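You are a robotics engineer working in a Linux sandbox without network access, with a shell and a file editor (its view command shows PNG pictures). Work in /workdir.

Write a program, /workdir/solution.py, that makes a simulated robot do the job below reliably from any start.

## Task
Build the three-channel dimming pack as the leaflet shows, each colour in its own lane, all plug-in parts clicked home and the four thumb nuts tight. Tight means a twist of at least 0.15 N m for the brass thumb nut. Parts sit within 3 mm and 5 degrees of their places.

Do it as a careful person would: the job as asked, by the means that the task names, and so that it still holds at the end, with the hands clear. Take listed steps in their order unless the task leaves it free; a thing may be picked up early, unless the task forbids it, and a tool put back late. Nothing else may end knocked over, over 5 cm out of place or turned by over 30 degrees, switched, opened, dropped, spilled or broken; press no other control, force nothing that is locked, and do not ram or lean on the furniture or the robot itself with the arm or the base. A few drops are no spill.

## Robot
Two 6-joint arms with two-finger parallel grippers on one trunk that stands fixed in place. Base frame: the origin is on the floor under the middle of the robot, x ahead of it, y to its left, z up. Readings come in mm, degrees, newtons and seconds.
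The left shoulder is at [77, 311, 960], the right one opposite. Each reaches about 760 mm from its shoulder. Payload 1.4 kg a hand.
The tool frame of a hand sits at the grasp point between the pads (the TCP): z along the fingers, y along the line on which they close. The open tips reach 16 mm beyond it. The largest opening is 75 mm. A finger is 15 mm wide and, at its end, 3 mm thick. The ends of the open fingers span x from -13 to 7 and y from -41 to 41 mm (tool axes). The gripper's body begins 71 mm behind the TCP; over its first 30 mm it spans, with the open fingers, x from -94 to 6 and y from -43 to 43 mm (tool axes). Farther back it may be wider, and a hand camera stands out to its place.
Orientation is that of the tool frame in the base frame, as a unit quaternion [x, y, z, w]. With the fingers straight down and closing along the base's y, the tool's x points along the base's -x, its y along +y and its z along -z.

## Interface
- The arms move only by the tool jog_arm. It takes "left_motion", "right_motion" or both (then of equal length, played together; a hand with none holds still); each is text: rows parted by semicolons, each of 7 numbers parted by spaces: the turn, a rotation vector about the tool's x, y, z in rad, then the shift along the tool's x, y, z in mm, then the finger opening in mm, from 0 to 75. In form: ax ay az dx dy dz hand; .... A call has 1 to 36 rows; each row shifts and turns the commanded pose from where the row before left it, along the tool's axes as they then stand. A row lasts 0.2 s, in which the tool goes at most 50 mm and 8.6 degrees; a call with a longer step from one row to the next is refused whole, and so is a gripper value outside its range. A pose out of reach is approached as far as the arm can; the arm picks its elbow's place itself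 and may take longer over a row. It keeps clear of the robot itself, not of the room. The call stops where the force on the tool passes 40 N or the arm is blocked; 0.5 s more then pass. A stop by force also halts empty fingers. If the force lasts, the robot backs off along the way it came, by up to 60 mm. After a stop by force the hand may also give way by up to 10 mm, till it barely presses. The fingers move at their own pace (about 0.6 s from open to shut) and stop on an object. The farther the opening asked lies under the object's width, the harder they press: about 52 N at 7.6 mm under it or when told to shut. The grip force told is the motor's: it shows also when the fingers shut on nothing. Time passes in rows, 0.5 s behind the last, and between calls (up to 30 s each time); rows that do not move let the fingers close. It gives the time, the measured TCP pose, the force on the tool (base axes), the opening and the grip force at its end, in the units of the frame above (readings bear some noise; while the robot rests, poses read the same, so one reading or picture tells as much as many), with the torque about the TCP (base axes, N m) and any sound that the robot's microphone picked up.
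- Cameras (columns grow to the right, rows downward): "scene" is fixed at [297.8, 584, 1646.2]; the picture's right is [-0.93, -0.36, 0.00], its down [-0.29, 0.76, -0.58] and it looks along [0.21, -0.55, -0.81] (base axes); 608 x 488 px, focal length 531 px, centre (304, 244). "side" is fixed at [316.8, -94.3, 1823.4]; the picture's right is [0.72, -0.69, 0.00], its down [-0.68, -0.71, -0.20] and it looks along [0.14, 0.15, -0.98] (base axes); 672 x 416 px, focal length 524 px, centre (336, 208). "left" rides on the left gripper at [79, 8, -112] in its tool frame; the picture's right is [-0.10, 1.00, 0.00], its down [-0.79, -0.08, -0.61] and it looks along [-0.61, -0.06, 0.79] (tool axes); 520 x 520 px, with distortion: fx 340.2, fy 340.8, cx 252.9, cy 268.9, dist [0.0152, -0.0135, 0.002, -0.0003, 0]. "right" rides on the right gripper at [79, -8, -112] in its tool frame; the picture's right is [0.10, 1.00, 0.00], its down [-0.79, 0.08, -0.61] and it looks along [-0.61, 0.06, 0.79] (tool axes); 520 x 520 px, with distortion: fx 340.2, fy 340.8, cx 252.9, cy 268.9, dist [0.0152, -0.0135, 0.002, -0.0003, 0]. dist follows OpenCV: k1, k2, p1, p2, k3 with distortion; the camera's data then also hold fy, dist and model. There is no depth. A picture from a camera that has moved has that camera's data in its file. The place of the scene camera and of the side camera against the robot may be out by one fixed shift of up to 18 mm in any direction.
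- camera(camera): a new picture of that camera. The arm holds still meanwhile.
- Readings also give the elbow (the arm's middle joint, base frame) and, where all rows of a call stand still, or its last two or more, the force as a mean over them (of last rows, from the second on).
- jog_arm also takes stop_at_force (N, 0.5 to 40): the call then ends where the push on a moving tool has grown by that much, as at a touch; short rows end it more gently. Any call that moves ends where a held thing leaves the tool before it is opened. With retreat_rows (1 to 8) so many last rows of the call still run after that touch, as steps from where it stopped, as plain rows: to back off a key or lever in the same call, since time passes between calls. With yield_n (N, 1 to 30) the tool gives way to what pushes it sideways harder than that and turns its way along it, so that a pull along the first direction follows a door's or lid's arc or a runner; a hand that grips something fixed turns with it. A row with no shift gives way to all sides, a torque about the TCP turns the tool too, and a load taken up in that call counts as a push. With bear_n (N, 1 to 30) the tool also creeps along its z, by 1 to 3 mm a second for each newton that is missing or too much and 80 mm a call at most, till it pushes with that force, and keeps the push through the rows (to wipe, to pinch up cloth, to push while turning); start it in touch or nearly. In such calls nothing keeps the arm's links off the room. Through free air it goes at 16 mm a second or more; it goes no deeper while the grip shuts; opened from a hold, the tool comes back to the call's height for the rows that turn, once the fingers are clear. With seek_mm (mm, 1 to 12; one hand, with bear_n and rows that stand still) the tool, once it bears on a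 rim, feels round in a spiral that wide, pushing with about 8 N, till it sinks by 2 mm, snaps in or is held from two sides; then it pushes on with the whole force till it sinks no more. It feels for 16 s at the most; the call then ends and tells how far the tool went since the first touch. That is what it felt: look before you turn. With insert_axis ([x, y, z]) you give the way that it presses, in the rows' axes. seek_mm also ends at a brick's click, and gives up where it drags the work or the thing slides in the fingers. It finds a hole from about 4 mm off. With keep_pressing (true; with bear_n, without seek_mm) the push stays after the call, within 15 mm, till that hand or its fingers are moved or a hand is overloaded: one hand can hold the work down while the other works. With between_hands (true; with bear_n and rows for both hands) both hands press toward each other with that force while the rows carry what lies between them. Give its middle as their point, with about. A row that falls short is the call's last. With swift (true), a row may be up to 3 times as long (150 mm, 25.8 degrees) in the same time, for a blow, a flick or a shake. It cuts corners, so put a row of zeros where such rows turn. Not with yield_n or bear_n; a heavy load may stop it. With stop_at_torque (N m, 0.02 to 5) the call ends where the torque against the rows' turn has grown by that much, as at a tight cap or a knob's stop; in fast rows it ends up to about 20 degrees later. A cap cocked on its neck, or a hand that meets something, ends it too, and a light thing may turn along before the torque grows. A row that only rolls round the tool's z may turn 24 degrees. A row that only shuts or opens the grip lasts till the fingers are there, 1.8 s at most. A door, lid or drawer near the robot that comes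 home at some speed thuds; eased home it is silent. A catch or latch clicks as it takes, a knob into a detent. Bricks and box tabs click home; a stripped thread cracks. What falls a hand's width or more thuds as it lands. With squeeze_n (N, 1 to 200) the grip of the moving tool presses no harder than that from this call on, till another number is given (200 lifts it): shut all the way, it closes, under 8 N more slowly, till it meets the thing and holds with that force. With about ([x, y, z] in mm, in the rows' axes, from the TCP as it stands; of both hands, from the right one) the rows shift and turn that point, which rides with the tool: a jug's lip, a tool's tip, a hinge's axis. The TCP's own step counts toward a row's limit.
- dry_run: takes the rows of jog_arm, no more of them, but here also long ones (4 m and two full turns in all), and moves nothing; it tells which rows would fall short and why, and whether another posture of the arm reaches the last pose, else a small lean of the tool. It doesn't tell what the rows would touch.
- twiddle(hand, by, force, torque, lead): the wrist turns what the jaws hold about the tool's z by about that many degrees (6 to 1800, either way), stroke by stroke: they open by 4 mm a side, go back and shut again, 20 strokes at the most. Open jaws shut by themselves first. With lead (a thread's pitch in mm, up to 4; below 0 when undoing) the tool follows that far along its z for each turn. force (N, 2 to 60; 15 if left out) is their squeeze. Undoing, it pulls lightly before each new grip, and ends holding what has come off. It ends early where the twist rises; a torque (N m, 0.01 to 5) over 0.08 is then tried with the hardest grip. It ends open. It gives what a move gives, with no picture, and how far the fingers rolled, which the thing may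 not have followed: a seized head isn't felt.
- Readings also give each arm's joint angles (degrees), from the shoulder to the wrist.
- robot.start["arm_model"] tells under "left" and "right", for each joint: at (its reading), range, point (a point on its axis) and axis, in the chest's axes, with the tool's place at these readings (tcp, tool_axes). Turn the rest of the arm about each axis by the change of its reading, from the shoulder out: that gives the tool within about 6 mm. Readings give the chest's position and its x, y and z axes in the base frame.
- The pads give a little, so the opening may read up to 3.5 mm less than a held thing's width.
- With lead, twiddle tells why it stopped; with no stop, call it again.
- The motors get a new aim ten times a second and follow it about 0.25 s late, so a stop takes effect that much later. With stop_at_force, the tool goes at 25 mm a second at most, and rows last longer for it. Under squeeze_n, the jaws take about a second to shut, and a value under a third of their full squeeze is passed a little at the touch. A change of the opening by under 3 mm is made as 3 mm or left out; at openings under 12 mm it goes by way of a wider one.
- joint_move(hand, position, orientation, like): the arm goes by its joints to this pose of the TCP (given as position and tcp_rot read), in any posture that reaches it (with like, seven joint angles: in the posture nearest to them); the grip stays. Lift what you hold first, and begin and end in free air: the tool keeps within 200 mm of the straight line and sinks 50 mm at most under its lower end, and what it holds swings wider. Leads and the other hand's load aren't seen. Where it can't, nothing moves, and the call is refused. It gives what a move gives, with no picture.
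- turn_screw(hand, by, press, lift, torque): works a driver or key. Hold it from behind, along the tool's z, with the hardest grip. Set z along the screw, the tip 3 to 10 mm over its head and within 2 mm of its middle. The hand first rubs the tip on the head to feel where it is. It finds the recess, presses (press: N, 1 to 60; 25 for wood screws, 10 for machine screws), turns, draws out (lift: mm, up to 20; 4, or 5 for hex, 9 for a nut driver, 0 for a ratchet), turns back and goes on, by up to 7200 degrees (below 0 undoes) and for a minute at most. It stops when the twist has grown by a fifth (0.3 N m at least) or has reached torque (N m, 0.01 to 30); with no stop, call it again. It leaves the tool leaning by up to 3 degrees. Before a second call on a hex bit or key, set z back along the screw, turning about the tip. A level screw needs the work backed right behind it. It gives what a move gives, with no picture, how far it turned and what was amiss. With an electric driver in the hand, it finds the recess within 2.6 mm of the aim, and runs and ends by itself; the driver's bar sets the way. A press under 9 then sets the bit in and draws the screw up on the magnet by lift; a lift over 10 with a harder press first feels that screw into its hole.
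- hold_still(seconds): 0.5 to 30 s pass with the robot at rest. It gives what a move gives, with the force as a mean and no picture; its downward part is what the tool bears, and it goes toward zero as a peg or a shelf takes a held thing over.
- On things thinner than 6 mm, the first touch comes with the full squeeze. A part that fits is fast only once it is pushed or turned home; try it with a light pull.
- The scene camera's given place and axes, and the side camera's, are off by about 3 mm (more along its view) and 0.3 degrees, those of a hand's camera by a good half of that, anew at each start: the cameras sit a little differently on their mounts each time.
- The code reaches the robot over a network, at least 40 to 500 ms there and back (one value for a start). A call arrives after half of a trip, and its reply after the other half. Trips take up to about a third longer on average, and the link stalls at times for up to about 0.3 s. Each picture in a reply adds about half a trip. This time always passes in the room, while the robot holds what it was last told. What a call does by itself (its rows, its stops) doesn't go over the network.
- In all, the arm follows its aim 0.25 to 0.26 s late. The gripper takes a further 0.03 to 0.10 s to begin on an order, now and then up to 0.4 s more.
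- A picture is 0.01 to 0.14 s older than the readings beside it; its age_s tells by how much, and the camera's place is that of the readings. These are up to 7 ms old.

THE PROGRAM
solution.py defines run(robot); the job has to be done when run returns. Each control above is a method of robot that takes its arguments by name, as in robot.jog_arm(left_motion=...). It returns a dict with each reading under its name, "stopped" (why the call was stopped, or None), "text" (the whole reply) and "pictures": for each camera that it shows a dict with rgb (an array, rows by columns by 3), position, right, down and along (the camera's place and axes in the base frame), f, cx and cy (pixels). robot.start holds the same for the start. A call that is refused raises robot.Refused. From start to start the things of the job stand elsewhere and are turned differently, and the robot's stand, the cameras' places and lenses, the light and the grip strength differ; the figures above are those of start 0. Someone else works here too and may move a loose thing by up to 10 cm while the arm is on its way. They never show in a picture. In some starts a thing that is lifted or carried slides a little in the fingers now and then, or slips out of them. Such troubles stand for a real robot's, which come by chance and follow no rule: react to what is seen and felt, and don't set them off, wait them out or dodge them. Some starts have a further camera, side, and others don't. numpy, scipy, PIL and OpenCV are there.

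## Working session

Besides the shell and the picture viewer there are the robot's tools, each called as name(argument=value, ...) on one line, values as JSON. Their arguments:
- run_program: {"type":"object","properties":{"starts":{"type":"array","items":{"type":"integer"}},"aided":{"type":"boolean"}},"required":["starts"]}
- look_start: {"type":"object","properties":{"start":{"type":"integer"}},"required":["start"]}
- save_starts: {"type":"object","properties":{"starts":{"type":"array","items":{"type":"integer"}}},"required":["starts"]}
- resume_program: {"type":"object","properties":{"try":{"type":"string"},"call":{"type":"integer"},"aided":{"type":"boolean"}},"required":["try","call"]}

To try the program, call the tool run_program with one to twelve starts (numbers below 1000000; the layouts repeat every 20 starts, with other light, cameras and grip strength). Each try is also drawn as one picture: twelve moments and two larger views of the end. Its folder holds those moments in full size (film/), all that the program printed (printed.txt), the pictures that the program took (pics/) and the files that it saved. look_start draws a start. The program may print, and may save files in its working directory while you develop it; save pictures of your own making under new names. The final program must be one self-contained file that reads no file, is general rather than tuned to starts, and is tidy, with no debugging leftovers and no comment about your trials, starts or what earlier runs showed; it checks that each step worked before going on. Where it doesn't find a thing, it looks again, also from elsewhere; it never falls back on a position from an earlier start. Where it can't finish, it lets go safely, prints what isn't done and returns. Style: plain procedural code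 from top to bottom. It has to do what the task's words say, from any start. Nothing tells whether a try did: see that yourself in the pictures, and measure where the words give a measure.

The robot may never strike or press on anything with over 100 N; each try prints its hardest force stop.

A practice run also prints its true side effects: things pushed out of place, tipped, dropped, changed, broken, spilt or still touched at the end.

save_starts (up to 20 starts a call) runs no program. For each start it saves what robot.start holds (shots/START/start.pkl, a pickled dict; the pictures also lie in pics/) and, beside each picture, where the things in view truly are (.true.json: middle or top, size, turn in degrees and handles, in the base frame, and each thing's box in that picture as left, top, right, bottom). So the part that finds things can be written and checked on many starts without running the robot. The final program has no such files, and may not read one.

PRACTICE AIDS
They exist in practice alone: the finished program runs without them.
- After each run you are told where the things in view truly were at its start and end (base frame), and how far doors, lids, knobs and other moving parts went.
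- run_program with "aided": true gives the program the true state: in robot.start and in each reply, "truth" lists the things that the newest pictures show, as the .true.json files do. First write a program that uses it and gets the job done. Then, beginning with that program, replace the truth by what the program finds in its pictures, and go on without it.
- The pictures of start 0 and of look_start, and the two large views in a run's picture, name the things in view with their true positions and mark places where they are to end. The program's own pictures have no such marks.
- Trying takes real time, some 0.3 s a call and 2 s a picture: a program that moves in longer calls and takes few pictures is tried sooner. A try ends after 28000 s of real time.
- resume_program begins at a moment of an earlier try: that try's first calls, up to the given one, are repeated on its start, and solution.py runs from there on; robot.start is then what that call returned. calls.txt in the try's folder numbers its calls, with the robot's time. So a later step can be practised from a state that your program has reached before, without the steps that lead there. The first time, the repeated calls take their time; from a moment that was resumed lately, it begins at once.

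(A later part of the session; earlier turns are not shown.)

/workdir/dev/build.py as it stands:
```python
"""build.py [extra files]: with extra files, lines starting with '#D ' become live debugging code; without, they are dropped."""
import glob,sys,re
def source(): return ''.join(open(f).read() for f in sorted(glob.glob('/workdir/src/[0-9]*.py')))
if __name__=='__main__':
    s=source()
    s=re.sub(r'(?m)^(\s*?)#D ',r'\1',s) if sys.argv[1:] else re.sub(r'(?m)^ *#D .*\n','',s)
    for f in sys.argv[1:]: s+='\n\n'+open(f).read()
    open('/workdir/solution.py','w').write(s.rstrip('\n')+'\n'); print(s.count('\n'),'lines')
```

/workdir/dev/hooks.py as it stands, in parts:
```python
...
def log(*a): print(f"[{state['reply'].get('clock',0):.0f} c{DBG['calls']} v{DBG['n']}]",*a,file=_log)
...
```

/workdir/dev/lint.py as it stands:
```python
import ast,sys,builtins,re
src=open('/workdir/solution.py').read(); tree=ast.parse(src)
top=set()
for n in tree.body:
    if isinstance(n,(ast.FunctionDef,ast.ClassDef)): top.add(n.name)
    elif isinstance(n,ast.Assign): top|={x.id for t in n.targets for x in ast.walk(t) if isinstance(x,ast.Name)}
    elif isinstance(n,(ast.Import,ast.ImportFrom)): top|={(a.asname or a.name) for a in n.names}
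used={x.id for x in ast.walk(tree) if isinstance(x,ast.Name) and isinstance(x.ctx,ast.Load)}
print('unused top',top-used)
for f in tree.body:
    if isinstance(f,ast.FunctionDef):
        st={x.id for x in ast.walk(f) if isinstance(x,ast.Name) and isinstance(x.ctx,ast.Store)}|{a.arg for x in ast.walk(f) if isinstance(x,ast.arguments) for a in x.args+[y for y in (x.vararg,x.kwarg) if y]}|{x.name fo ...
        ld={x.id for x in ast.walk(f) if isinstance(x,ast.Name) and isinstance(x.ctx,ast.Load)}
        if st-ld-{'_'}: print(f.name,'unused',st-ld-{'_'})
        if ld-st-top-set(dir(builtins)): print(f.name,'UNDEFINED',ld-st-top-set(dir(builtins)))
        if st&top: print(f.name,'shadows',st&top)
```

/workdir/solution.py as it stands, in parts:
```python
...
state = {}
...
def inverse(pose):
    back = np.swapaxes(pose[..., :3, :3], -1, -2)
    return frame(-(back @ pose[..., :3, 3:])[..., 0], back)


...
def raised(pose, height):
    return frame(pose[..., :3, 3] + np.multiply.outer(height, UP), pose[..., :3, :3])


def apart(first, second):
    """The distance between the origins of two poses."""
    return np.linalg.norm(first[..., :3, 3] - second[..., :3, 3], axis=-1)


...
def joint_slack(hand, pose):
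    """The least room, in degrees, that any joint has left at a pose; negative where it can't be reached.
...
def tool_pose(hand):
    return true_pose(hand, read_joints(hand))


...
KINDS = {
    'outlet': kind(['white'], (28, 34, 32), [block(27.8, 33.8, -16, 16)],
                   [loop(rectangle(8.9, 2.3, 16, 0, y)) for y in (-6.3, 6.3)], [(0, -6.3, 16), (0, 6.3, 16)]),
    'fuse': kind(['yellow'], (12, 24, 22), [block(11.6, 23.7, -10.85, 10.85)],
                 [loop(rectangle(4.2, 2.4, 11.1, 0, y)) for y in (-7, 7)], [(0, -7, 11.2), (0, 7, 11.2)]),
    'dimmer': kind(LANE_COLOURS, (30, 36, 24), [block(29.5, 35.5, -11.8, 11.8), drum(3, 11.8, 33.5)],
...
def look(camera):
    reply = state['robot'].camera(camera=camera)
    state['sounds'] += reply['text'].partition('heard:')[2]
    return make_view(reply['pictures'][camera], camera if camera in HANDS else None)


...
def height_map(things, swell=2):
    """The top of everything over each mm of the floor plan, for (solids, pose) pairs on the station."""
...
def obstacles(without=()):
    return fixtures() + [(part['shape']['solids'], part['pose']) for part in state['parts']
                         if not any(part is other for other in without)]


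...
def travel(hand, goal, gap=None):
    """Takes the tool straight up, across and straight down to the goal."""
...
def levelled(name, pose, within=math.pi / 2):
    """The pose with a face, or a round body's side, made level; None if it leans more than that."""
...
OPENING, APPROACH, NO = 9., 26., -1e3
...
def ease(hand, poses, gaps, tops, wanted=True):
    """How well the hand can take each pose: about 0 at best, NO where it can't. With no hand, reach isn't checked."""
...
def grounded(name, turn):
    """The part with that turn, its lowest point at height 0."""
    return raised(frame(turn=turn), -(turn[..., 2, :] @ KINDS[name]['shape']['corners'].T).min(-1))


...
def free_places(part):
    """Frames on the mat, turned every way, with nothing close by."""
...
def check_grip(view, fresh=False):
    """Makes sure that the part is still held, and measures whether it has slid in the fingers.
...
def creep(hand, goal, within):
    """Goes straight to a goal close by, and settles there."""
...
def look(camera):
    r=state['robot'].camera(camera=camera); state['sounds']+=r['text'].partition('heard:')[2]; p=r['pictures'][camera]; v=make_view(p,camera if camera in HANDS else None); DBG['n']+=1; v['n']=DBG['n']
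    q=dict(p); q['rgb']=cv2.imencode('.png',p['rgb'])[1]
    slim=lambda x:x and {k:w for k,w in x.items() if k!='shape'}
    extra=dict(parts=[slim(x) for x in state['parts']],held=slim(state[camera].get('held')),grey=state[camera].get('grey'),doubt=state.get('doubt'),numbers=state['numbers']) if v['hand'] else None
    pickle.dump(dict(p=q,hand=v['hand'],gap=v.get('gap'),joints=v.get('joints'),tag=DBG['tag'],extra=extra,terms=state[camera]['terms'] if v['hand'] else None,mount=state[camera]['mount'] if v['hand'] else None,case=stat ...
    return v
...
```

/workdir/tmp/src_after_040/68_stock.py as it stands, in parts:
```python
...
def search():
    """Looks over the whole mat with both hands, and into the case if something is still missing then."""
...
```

```bash
cd /workdir; cp -r src tmp/src_after_043; cat > /tmp/ed.py <<'EOF'
import sys
sys.path.insert(0,'/workdir/dev'); from sub import sub
sub('88', "np.clip((tool_pose(hand) - ahead)[2, 3] - 1, 0, 5)", "np.clip((tool_pose(hand) - ahead)[2, 3] - 6, 0, 5)")
sub('75', """        if fit['count'] > 60 and fit['match'] > .52:
""", """        if fit['count'] > 60 and fit['match'] > .52 and abs((fit['pose'] - state['case'] @ place)[2, 3]) < 6.5:
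""")
sub('75', '''def set_down(plan):
    """Puts the held part on the mat, to be taken again in another way."""
    hand = plan['hand']
    part = state[hand]['held']
    travel(hand, raised(plan['release'] @ inverse(part['grip']), 14))
    check_grip(look(hand))
    creep(hand, raised(plan['release'] @ inverse(part['grip']), -1.2), 1.5)
''', '''def letting_go(plan):
    """The tool's pose for a release: by the grip as measured, or as planned where the arm can't follow that."""
    measured = plan['release'] @ inverse(state[plan['hand']]['held']['grip'])
    return measured if joint_slack(plan['hand'], measured) > 0 else plan['release'] @ plan['grasp']


def set_down(plan):
    """Puts the held part on the mat, to be taken again in another way."""
    hand = plan['hand']
    part = state[hand]['held']
    travel(hand, raised(letting_go(plan), 14))
    check_grip(look(hand))
    creep(hand, raised(letting_go(plan), -1.2), 1.5)
''')
sub('70', '''    part = state[hand]['held']
    if part['kind'] in KINDS:
        lie = grounded(part['kind'], levelled(part['kind'], part['pose'])[:3, :3])
        rests, tops = free_places(part) @ lie, height_map(obstacles())
        for height in (.6, 4, 8):
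            tools = raised(rests, height) @ inverse(part['grip'])
            scores = ease(hand, tools, part['gap'] + OPENING, tops) - apart(rests, tool_pose(hand)) / 500
            if scores.max(initial=NO) > NO / 2:
                return dict(hand=hand, release=raised(rests[scores.argmax()], height), rest=rests[scores.argmax()])
    return dict(hand=hand, release=part['pose'], rest=part['pose'])
''', '''    part = state[hand]['held']
    plan = dict(hand=hand, grasp=inverse(part['grip']), release=part['pose'], rest=part['pose'])
    if part['kind'] in KINDS:
        lie = grounded(part['kind'], levelled(part['kind'], part['pose'])[:3, :3])
        rests, tops = free_places(part) @ lie, height_map(obstacles())
        for height in (.6, 4, 8):
            tools = raised(rests, height) @ plan['grasp']
            scores = ease(hand, tools, part['gap'] + OPENING, tops) - apart(rests, tool_pose(hand)) / 500
            if scores.max(initial=NO) > NO / 2:
                return dict(plan, release=raised(rests[scores.argmax()], height), rest=rests[scores.argmax()])
    return plan
''')
EOF
python3 /tmp/ed.py; python3 dev/build.py; python3 dev/lint.py; grep -n '.\{121,\}' solution.py; wc -l solution.py; grep -n '#D\|log(' solution.py | head; grep -h "case match" runs/043_start*/log.txt | awk '{print}' | head -5
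```

```text
2284 lines
unused top {'run'}
2284 solution.py
597:        best = np.argmax(worth * np.log(total + .15).sum(1) - .5 * ((steps - home) @ firmness * (steps - home)).sum(1))
741:    cost = np.abs(turns) * (.3 + math.sin(abs(slant))) + np.abs(slants - slant) + np.log(ranges / distance)
931:        warm, cool = np.log(red / green), np.log(blue / green)
1037:            plain = np.median(np.log(sample(view['image'], project(view, carry(pose, around))) + 8), 0)
1038:            near = np.log(sample(view['image'], project(view, carry(pose, mark + circle(.8, 0, count=6)))) + 8)
1050:            shades = np.log(sample(view['image'], project(view, face))[seen].sum(-1) + 20)
[199 c133 v51]     case match 0.79 n 1175 [ 0.72  1.3   1.44 -0.07  0.    0.15]
[238 c162 v52]     case match 0.77 n 1186 [ 0.13 -0.46 -0.1  -0.14  0.13 -0.  ]
[310 c215 v64]     case match 0.79 n 610 [ 0.46  1.33 -0.96 -0.14 -0.    0.1 ]
[312 c217 v65]     case match 0.80 n 604 [-0.96 -1.14 -0.68 -0.16  0.03 -0.2 ]
[315 c219 v66]     case match 0.80 n 596 [-0.05 -0.17 -0.58 -0.12 -0.02 -0.02]
```

```bash
cd /workdir; cat src/55_room.py src/60_calib.py
```

```text
# ---------------------------------------------------------------------------------------------------- finding a way

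MAP_CORNER, MAP_SIZE = np.array([0., -900.]), (1000, 1700)
HEADROOM = 62.
BAR = make_shape([block(260, 860, 815, 862, 30)], spacing=999)
TABLE = block(700, 1200, -99, -TABLE_DROP, 100)
MAT = block(310, 758, -TABLE_DROP, -MAT_DROP, -45.5, -8)
SURROUNDINGS = [block(900, 200, -99, 900, 0, -690), block(300, 300, -99, 40, 210, 585),
                *(block(100, 480, -99, 60 * k - 20, 145 + 20 * k, -10) for k in range(1, 7))]


def hand_points(gap):
    """Points on the outside of the gripper, its camera and the wrist, in the tool frame."""
    lengths = np.r_[0, np.cumsum(np.linalg.norm(np.diff(FINGER[:, :2], axis=0), axis=1))]
    back = np.column_stack([np.interp(np.arange(0, lengths[-1] - 15, 6), lengths, column) for column in FINGER.T])
    front = [(z, FINGER_EDGE, np.interp(-z, -FINGER[:, 0], FINGER[:, 2])) for z in np.arange(FINGER[0, 0], -70, -7)]
    fingers = [[x, side * (gap / 2 + y), z] for z, x, thick in [*back, *front] for side in (-1, 1) for y in (0, thick)]
    body = [[x, y, z] for x in (-98, 10) for y in np.linspace(-48, 48, 7) for z in (-68, -100)]
    camera = [[x, y, z] for x, z in ((90, -100), (104, -118), (109, -128), (70, -114), (50, -116), (28, -116))
              for y in (-27, -9, 9, 27)]
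    return np.vstack([fingers, body, camera, circle(45, -170, -44, count=6), circle(45, -250, -44, count=6)])


def height_map(things, swell=2):
    """The top of everything over each mm of the floor plan, for (solids, pose) pairs on the station."""
    tops = np.full(MAP_SIZE, 600, np.float32)
    placed = [carry(pose, points) for solids, pose in things for points in solids]
    for points in sorted(placed, key=lambda points: points[:, 2].max()):
        outline = cv2.convexHull(np.round((points[:, :2] - MAP_CORNER)[:, ::-1] * 8).astype(np.int32))
        cv2.fillConvexPoly(tops, outline, float(points[:, 2].max()), shift=3)
    return cv2.dilate(tops, cv2.getStructuringElement(cv2.MORPH_ELLIPSE, (2 * swell + 1,) * 2))


def clearance(tops, poses, points):
    """How high the points of each pose stay over the map."""
    placed = carry(poses, points)
    cells = np.clip(np.rint(placed[..., :2] - MAP_CORNER).astype(int), 0, np.array(MAP_SIZE) - 1)
    return (placed[..., 2] - tops[cells[..., 0], cells[..., 1]]).min(-1)


def fixtures():
    """Table, mat, wall, cloth, leaflet, the rack that the plate comes on, the robot's bar, and the case."""
    if 'case' not in state:
        return [([TABLE], frame([500, 0, BOARD_Z]))]
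    return [([TABLE, MAT, *SURROUNDINGS, *state['rack']], state['station']), (BAR['solids'], np.eye(4)),
            ([block(132, 232, -9, 0), *CASE['solids']], state['case'])]


def obstacles(without=()):
    return fixtures() + [(part['shape']['solids'], part['pose']) for part in state['parts']
                         if not any(part is other for other in without)]


def moving_points(hand):
    """The gripper with what it holds."""
    points, held = hand_points(state[hand]['gap']), state[hand].get('held')
    return np.vstack([points, carry(held['grip'], held['shape']['corners'])]) if held else points


def overhead(pose, points):
    """The pose, lifted where needed so that the points pass over everything on the mat."""
    return raised(pose, max(0., BOARD_Z + HEADROOM - carry(pose, points)[:, 2].min()))


def travel(hand, goal, gap=None):
    """Takes the tool straight up, across and straight down to the goal."""
    if not state[hand]['anchored']:
        rise(hand)
    start, points = tool_pose(hand), moving_points(hand)
    tops = height_map(obstacles(), 8)
    for extra in (0, 25, 50, 90, 140):
        lift, drop = raised(overhead(start, points), extra), raised(overhead(goal, points), extra)
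        across = np.linspace(readings_for(hand, lift), readings_for(hand, drop), 24)
        if min(clearance(tops, true_pose(hand, across[2:-2]), points).min(), body_room(hand, across[2:-2]).min()) > 8:
            break
    follow(hand, np.vstack([straight(hand, start, lift), across, straight(hand, drop, goal)]), gap=gap)


def rise(hand):
    """Lifts the tool clear of the work, and makes its commanded pose known if a stop has lost it."""
    start = tool_pose(hand)
    follow(hand, straight(hand, start, overhead(raised(start, 10.), moving_points(hand))), .5)
    if not state[hand]['anchored']:
        anchor(hand)


def nudge(hand, step):
    """Shifts the commanded pose by a small step, if the joints have room, taking up the first one's backlash."""
    arm = state[hand]
    aim = arm_joints(hand, nudged(arm_pose(hand, arm['aim']), step))
    if (aim < JOINT_LOW).any() or (aim > JOINT_HIGH).any():
        return
    swing = aim[0] - arm['aim'][0]
    slack = arm['swing'] - arm_joints(hand, read_pose(hand))[0] + BACKLASH * np.sign(swing)
    aim[0] += slack * min(1, abs(swing) / (.04 * DEG)) ** 2
    if not play(hand, paced(hand, [arm['aim'], aim], .5)):
        raise Trouble(f'the {hand} arm was stopped: {state["reply"]["stopped"]}')


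def settle(hand, goal, within):
    """Creeps up on a goal close by, without leaning on whatever may be in the way. It keeps on while too low."""
    spent = np.zeros(3)
    for count in range(8):
        error = step_between(tool_pose(hand), goal)
        askew = count < 4 and np.linalg.norm(error[3:]) > .6 * DEG
        shift = np.clip(spent + .9 * error[:3], -4, (4, 4, 14)) - spent
        if np.linalg.norm(shift) < .9 * within and not askew or count >= 4 and error[2] < 2:
            break
        nudge(hand, np.r_[shift, .8 * askew * error[3:]])
        spent += shift


def park(hand):
    side = 1 if hand == 'left' else -1
    pose = frame(SHOULDER[hand] + [205, side * 115, 25], tool_turn(side * 20 * DEG, 0))
    if apart(tool_pose(hand), pose) > 40:
        travel(hand, pose)


def take_turn(hand):
    """Clears the other arm away so that this one can work, from a commanded pose that is made known anew."""
    park(HANDS[1 - HANDS.index(hand)])
    state[hand]['anchored'] = False


def bearing(hand, point):
    return math.atan2(point[1] - SHOULDER[hand][1], point[0] - SHOULDER[hand][0])


def viewpoint(hand, target, heading, slant, distance):
    """The reachable tool pose nearest to the wish that shows the target in the picture's free upper half."""
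    turns, slants, ranges = (grid.ravel() for grid in np.meshgrid(
        np.arange(-180, 180, 10) * DEG, np.arange(-10, 71, 5) * DEG, distance * np.array([1, 1.15, 1.35, 1.6])))
    mount = camera_mount(hand)
    ray = mount[:3, :3] @ unit(np.array([0, -.4235, 1]))
    poses = frame(target, tool_turn(heading + turns, slants - math.atan2(-ray[0], ray[2])))
    poses = poses @ frame(-mount[:3, 3] - ranges[:, None] * ray)
    cost = np.abs(turns) * (.3 + math.sin(abs(slant))) + np.abs(slants - slant) + np.log(ranges / distance)
    order = np.argsort(cost)
    eyes = (poses[order] @ mount)[:, :3, 3]
    order = order[~blocks_sight(BAR, raised(np.eye(4), 30), np.array(target, float), eyes, 15)]
    order = order[joint_slack(hand, poses[order]) > 5][:200]
    order = order[clearance(height_map(obstacles(), 10), poses[order], moving_points(hand)) > 20]
    order = order[carry(poses[order], moving_points(hand))[..., 2].min(-1) > BOARD_Z + 45]
    return poses[order[0]] if len(order) else None


def look_at(hand, target, heading, slant, distance):
    """A view of the target with the fingers wide open, or None if the arm can't get one."""
    pose = viewpoint(hand, target, heading, slant, distance)
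    if pose is None:
        return None
    travel(hand, pose, 75.)
    return look(hand)


# ---------------------------------------------------------------------------------------------------- calibration

USUAL_TERMS = np.r_[0, -.65, np.zeros(5), .05, .035, .4, .48, np.zeros(10)] * DEG
TERM_SPREAD = np.r_[np.array([.5, .4, .6, 2.5, 1.5, 3, .005, .015, .02, .08, .08, .005]) * DEG,
                    1.7, 1.2, 1.5, np.full(3, .2 * DEG), 10, 5, 4]
PLAY = np.array([.06, .05, .05, .1, .12, .13]) * DEG
TIPS_SEEM = np.array([.45, 0., 0.])
CALIBRATION_VIEWS = ((0, 15, 340), (0, 20, 270), (-45, 25, 260), (-90, 10, 270), (-30, 50, 300), (0, 62, 360),
                     (30, 50, 240), (90, 10, 270), (45, 25, 260), (0, 0, 230), (0, 35, 200))


def case_pose(numbers):
    return frame([*numbers[:2], BOARD_Z], about(2, numbers[2]))


def sighting_errors(numbers, hand, joints, seen):
    """Steps from the case to where an arm's sightings put it. The numbers are both arms' terms and the case's place."""
    terms = numbers[21 * HANDS.index(hand):][:21]
    return step_between(case_pose(numbers[42:]), true_pose(hand, joints, terms) @ camera_mount(hand, terms) @ seen)


def recalibrate():
    """Fits both arms' errors, their cameras' mounts and the place of the case to all sightings."""
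    spreads = np.r_[TERM_SPREAD, TERM_SPREAD, 100, 100, .3]
    start = np.r_[USUAL_TERMS, USUAL_TERMS, state['numbers'][42:]]
    sightings = {hand: [np.array(column) for column in zip(*state[hand]['sightings'])] for hand in HANDS}

    def misfit(scaled):
        errors, numbers = [scaled], start + scaled * spreads
        for hand in HANDS:
            if sightings[hand]:
                joints, seen, weights = sightings[hand]
                errors.append((weights @ sighting_errors(numbers, hand, joints, seen)[..., None]).ravel())
            if state[hand]['tips']:
                mount = camera_mount(hand, numbers[21 * HANDS.index(hand):])
                errors.append((carry(mount, [np.median(state[hand]['tips'], 0)])[0] - TIPS_SEEM) / [.25, .25, .45])
        return np.concatenate(errors)

    guess = (state['numbers'] - start) / spreads
    best = least_squares(misfit, guess, loss='soft_l1', f_scale=2., max_nfev=10, ftol=1e-4)
    state['numbers'] = start + best.x * spreads
    state['doubt'] = np.linalg.inv(best.jac.T @ best.jac) * np.outer(spreads, spreads)
    state['left']['terms'], state['right']['terms'] = state['numbers'][:21], state['numbers'][21:42]
    state['case'] = state['station'] = case_pose(state['numbers'][42:])


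def play_spread(view, point):
    """Covariance of the step by which the joints' play shifts what a view shows at a point."""
    jacobian = arm_jacobian(view['hand'], view['joints'], point)
    return (jacobian * PLAY ** 2) @ jacobian.T + spread(.25, .04)


def case_spread(view):
    """Covariance of the step by which the case may seem displaced in a view."""
    seen = inverse(view['camera']) @ state['case']
    varied = state['numbers'] + np.eye(45) * 1e-5
    slope = np.array([sighting_errors(numbers, view['hand'], view['joints'], seen) for numbers in varied]) / 1e-5
    return slope.T @ state['doubt'] @ slope + play_spread(view, state['case'][:3, 3])


def note_sighting(view, fit):
    covariance = np.linalg.inv(fit['information'] + np.linalg.inv(spread(30, 10)))
    weights = np.linalg.inv(np.linalg.cholesky(covariance + play_spread(view, fit['pose'][:3, 3])))
    state[view['hand']]['sightings'].append((view['joints'], inverse(view['camera']) @ fit['pose'], weights))
    recalibrate()
    place_view(view)


def sight_fingers(view):
    """Notes where the camera sees its own open fingers, which ties its mount to the TCP."""
    fit = fit_edges([dict(view, hand=None)], FINGERTIPS, view['tool'], spread(2.5, .1), (), (10, 4, 2.5), 24)
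    if fit['match'] > .65:
        state[view['hand']]['tips'].append(carry(inverse(view['camera']), [fit['pose'][:3, 3]])[0])


def guess_case(view):
    """Poses that the case may have, judged by the largest green patches."""
    red, green, blue = np.moveaxis(view['image'] + 4., -1, 0)
    mask = cv2.morphologyEx(np.uint8((green > 1.2 * red) & (green > 1.1 * blue)), cv2.MORPH_CLOSE, np.ones((7, 7)))
    outlines = sorted(cv2.findContours(mask, cv2.RETR_EXTERNAL, cv2.CHAIN_APPROX_NONE)[0], key=cv2.contourArea)
    guesses = []
    for outline in outlines[:-4:-1]:
        points = on_level(view, outline[:, 0], BOARD_Z + RIM / 2)
        corners = cv2.boxPoints(cv2.minAreaRect(points[:, :2].astype(np.float32)))
        short, long = sorted((corners[1] - corners[0], corners[2] - corners[1]), key=np.linalg.norm)
        if 150 < np.linalg.norm(long) < 300 and 60 < np.linalg.norm(short) < 190:
            guesses.append(frame([*corners.mean(0), BOARD_Z], about(2, math.atan(-long[0] / (long[1] + 1e-9)))))
    return guesses


def sight_case(view, anywhere=False):
    """Fits the case in a view and learns from it. Tells whether it was found."""
    if anywhere:
        prior = spread((7, 7, 10), (3, 3, 2))
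        fits = [fit_edges([view], CASE, guess, prior, (), (20, 8, 3), 80) for guess in guess_case(view)]
    else:
        prior = 2 * case_spread(view)
        reach = float(np.clip(3 + 4 * np.sqrt(np.trace(prior[:3, :3])), 6, 30).round())
        fits = [fit_edges([view], CASE, state['case'], prior, (), (reach, 6, 3)[reach < 10:], 12 if reach < 10 else 60)]
    fit = max(fits, key=lambda fit: fit['match'], default=None)
    if fit is None or fit['count'] < 300 or fit['match'] < .55:
        return False
    note_sighting(view, fit)
    return True


def overviews():
    """Views of the table: from the fixed cameras, and then from a hand held over it."""
    for camera in ('scene', 'side'):
        if camera in state['robot'].start['pictures'] and not state['setbacks']:
            yield look(camera)
    for hand, x, y in itertools.product(HANDS, (500, 380, 620), (0, -150, 150)):
        take_turn(hand)
        yield look_at(hand, [x, y, BOARD_Z], 0., 20 * DEG, 380)


def locate_case():
    """Finds a rough place of the case."""
    for hand in HANDS:
        anchor(hand)
        park(hand)
    guess = next((guess for view in overviews() if view for guess in guess_case(view)), None)
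    if guess is None:
        raise Trouble('the case was not found')
    state['case'] = state['station'] = guess
    state['numbers'][42:] = [*guess[:2, 3], rotation_vector(guess[:3, :3])[2]]


def calibrate(hand):
    """Looks at the case from many postures."""
    if state['setbacks'] and not any(state[other]['sightings'] for other in HANDS):
        locate_case()
    take_turn(hand)
    greys = []
    for turn, slant, distance in CALIBRATION_VIEWS:
        middle = state['case'][:3, 3]
        view = look_at(hand, middle, bearing(hand, middle) + turn * DEG, slant * DEG, distance)
        if view:
            sight_fingers(view)
            if not (state[hand]['sightings'] and sight_case(view)):
                sight_case(view, anywhere=True)
            beside = carry(state['case'], np.linspace([-95, -110, -MAT_DROP], [-95, 110, -MAT_DROP], 20))
            greys.extend(sample(view['image'], project(view, beside))[in_sight(view, beside)])
    if len(state[hand]['sightings']) < 5:
        raise Trouble(f'the {hand} camera could not make out the case')
    state[hand]['grey'] = np.median(greys, 0)


def begin(robot):
    state.clear()
    state.update(robot=robot, reply=robot.start, sounds='', parts=[], rack=[], reserved=[], counted=0, setbacks=0,
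                 numbers=np.r_[USUAL_TERMS, USUAL_TERMS, np.zeros(3)])
    for hand in HANDS:
        mount = inverse(read_pose(hand)) @ picture_pose(robot.start['pictures'][hand])
        state[hand] = dict(terms=USUAL_TERMS, droop=np.zeros(6), gap=75., mount=mount, sightings=[], tips=[],
                           aim=arm_joints(hand, read_pose(hand)), anchored=False)
    take_reply(robot.start)
```

```bash
cd /workdir; python3 - <<'EOF'
import glob,re,numpy as np
rows=[]
for f in sorted(glob.glob('runs/03[5-9]_*/log.txt')+glob.glob('runs/04*_*/log.txt')):
    for l in open(f):
        m=re.search(r'case match ([\d.]+) n (\d+) \[(.*)\]',l)
        if m:
            v=[float(x) for x in m.group(3).split()]
            rows.append((f,float(m.group(1)),int(m.group(2)),v,l[:20]))
ok=[r for r in rows if r[1]>.52 and r[2]>60]
z=np.array([r[3][2] for r in ok])
print(len(ok),np.percentile(np.abs(z),[50,90,99,99.9,100]))
for r in ok:
    if abs(r[3][2])>4.5: print(r)
EOF
```

```text
6889 [0.53   1.37   2.5212 3.3    9.33  ]
('runs/036_start56/log.txt', 0.73, 863, [-10.53, 10.93, -9.33, 0.94, 1.07, 0.28], '[594 c424 v130]     ')
('runs/043_start150/log.txt', 0.57, 384, [-10.21, -3.07, -8.05, -0.64, 1.3, -0.06], '[2651 c1617 v399]   ')
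```

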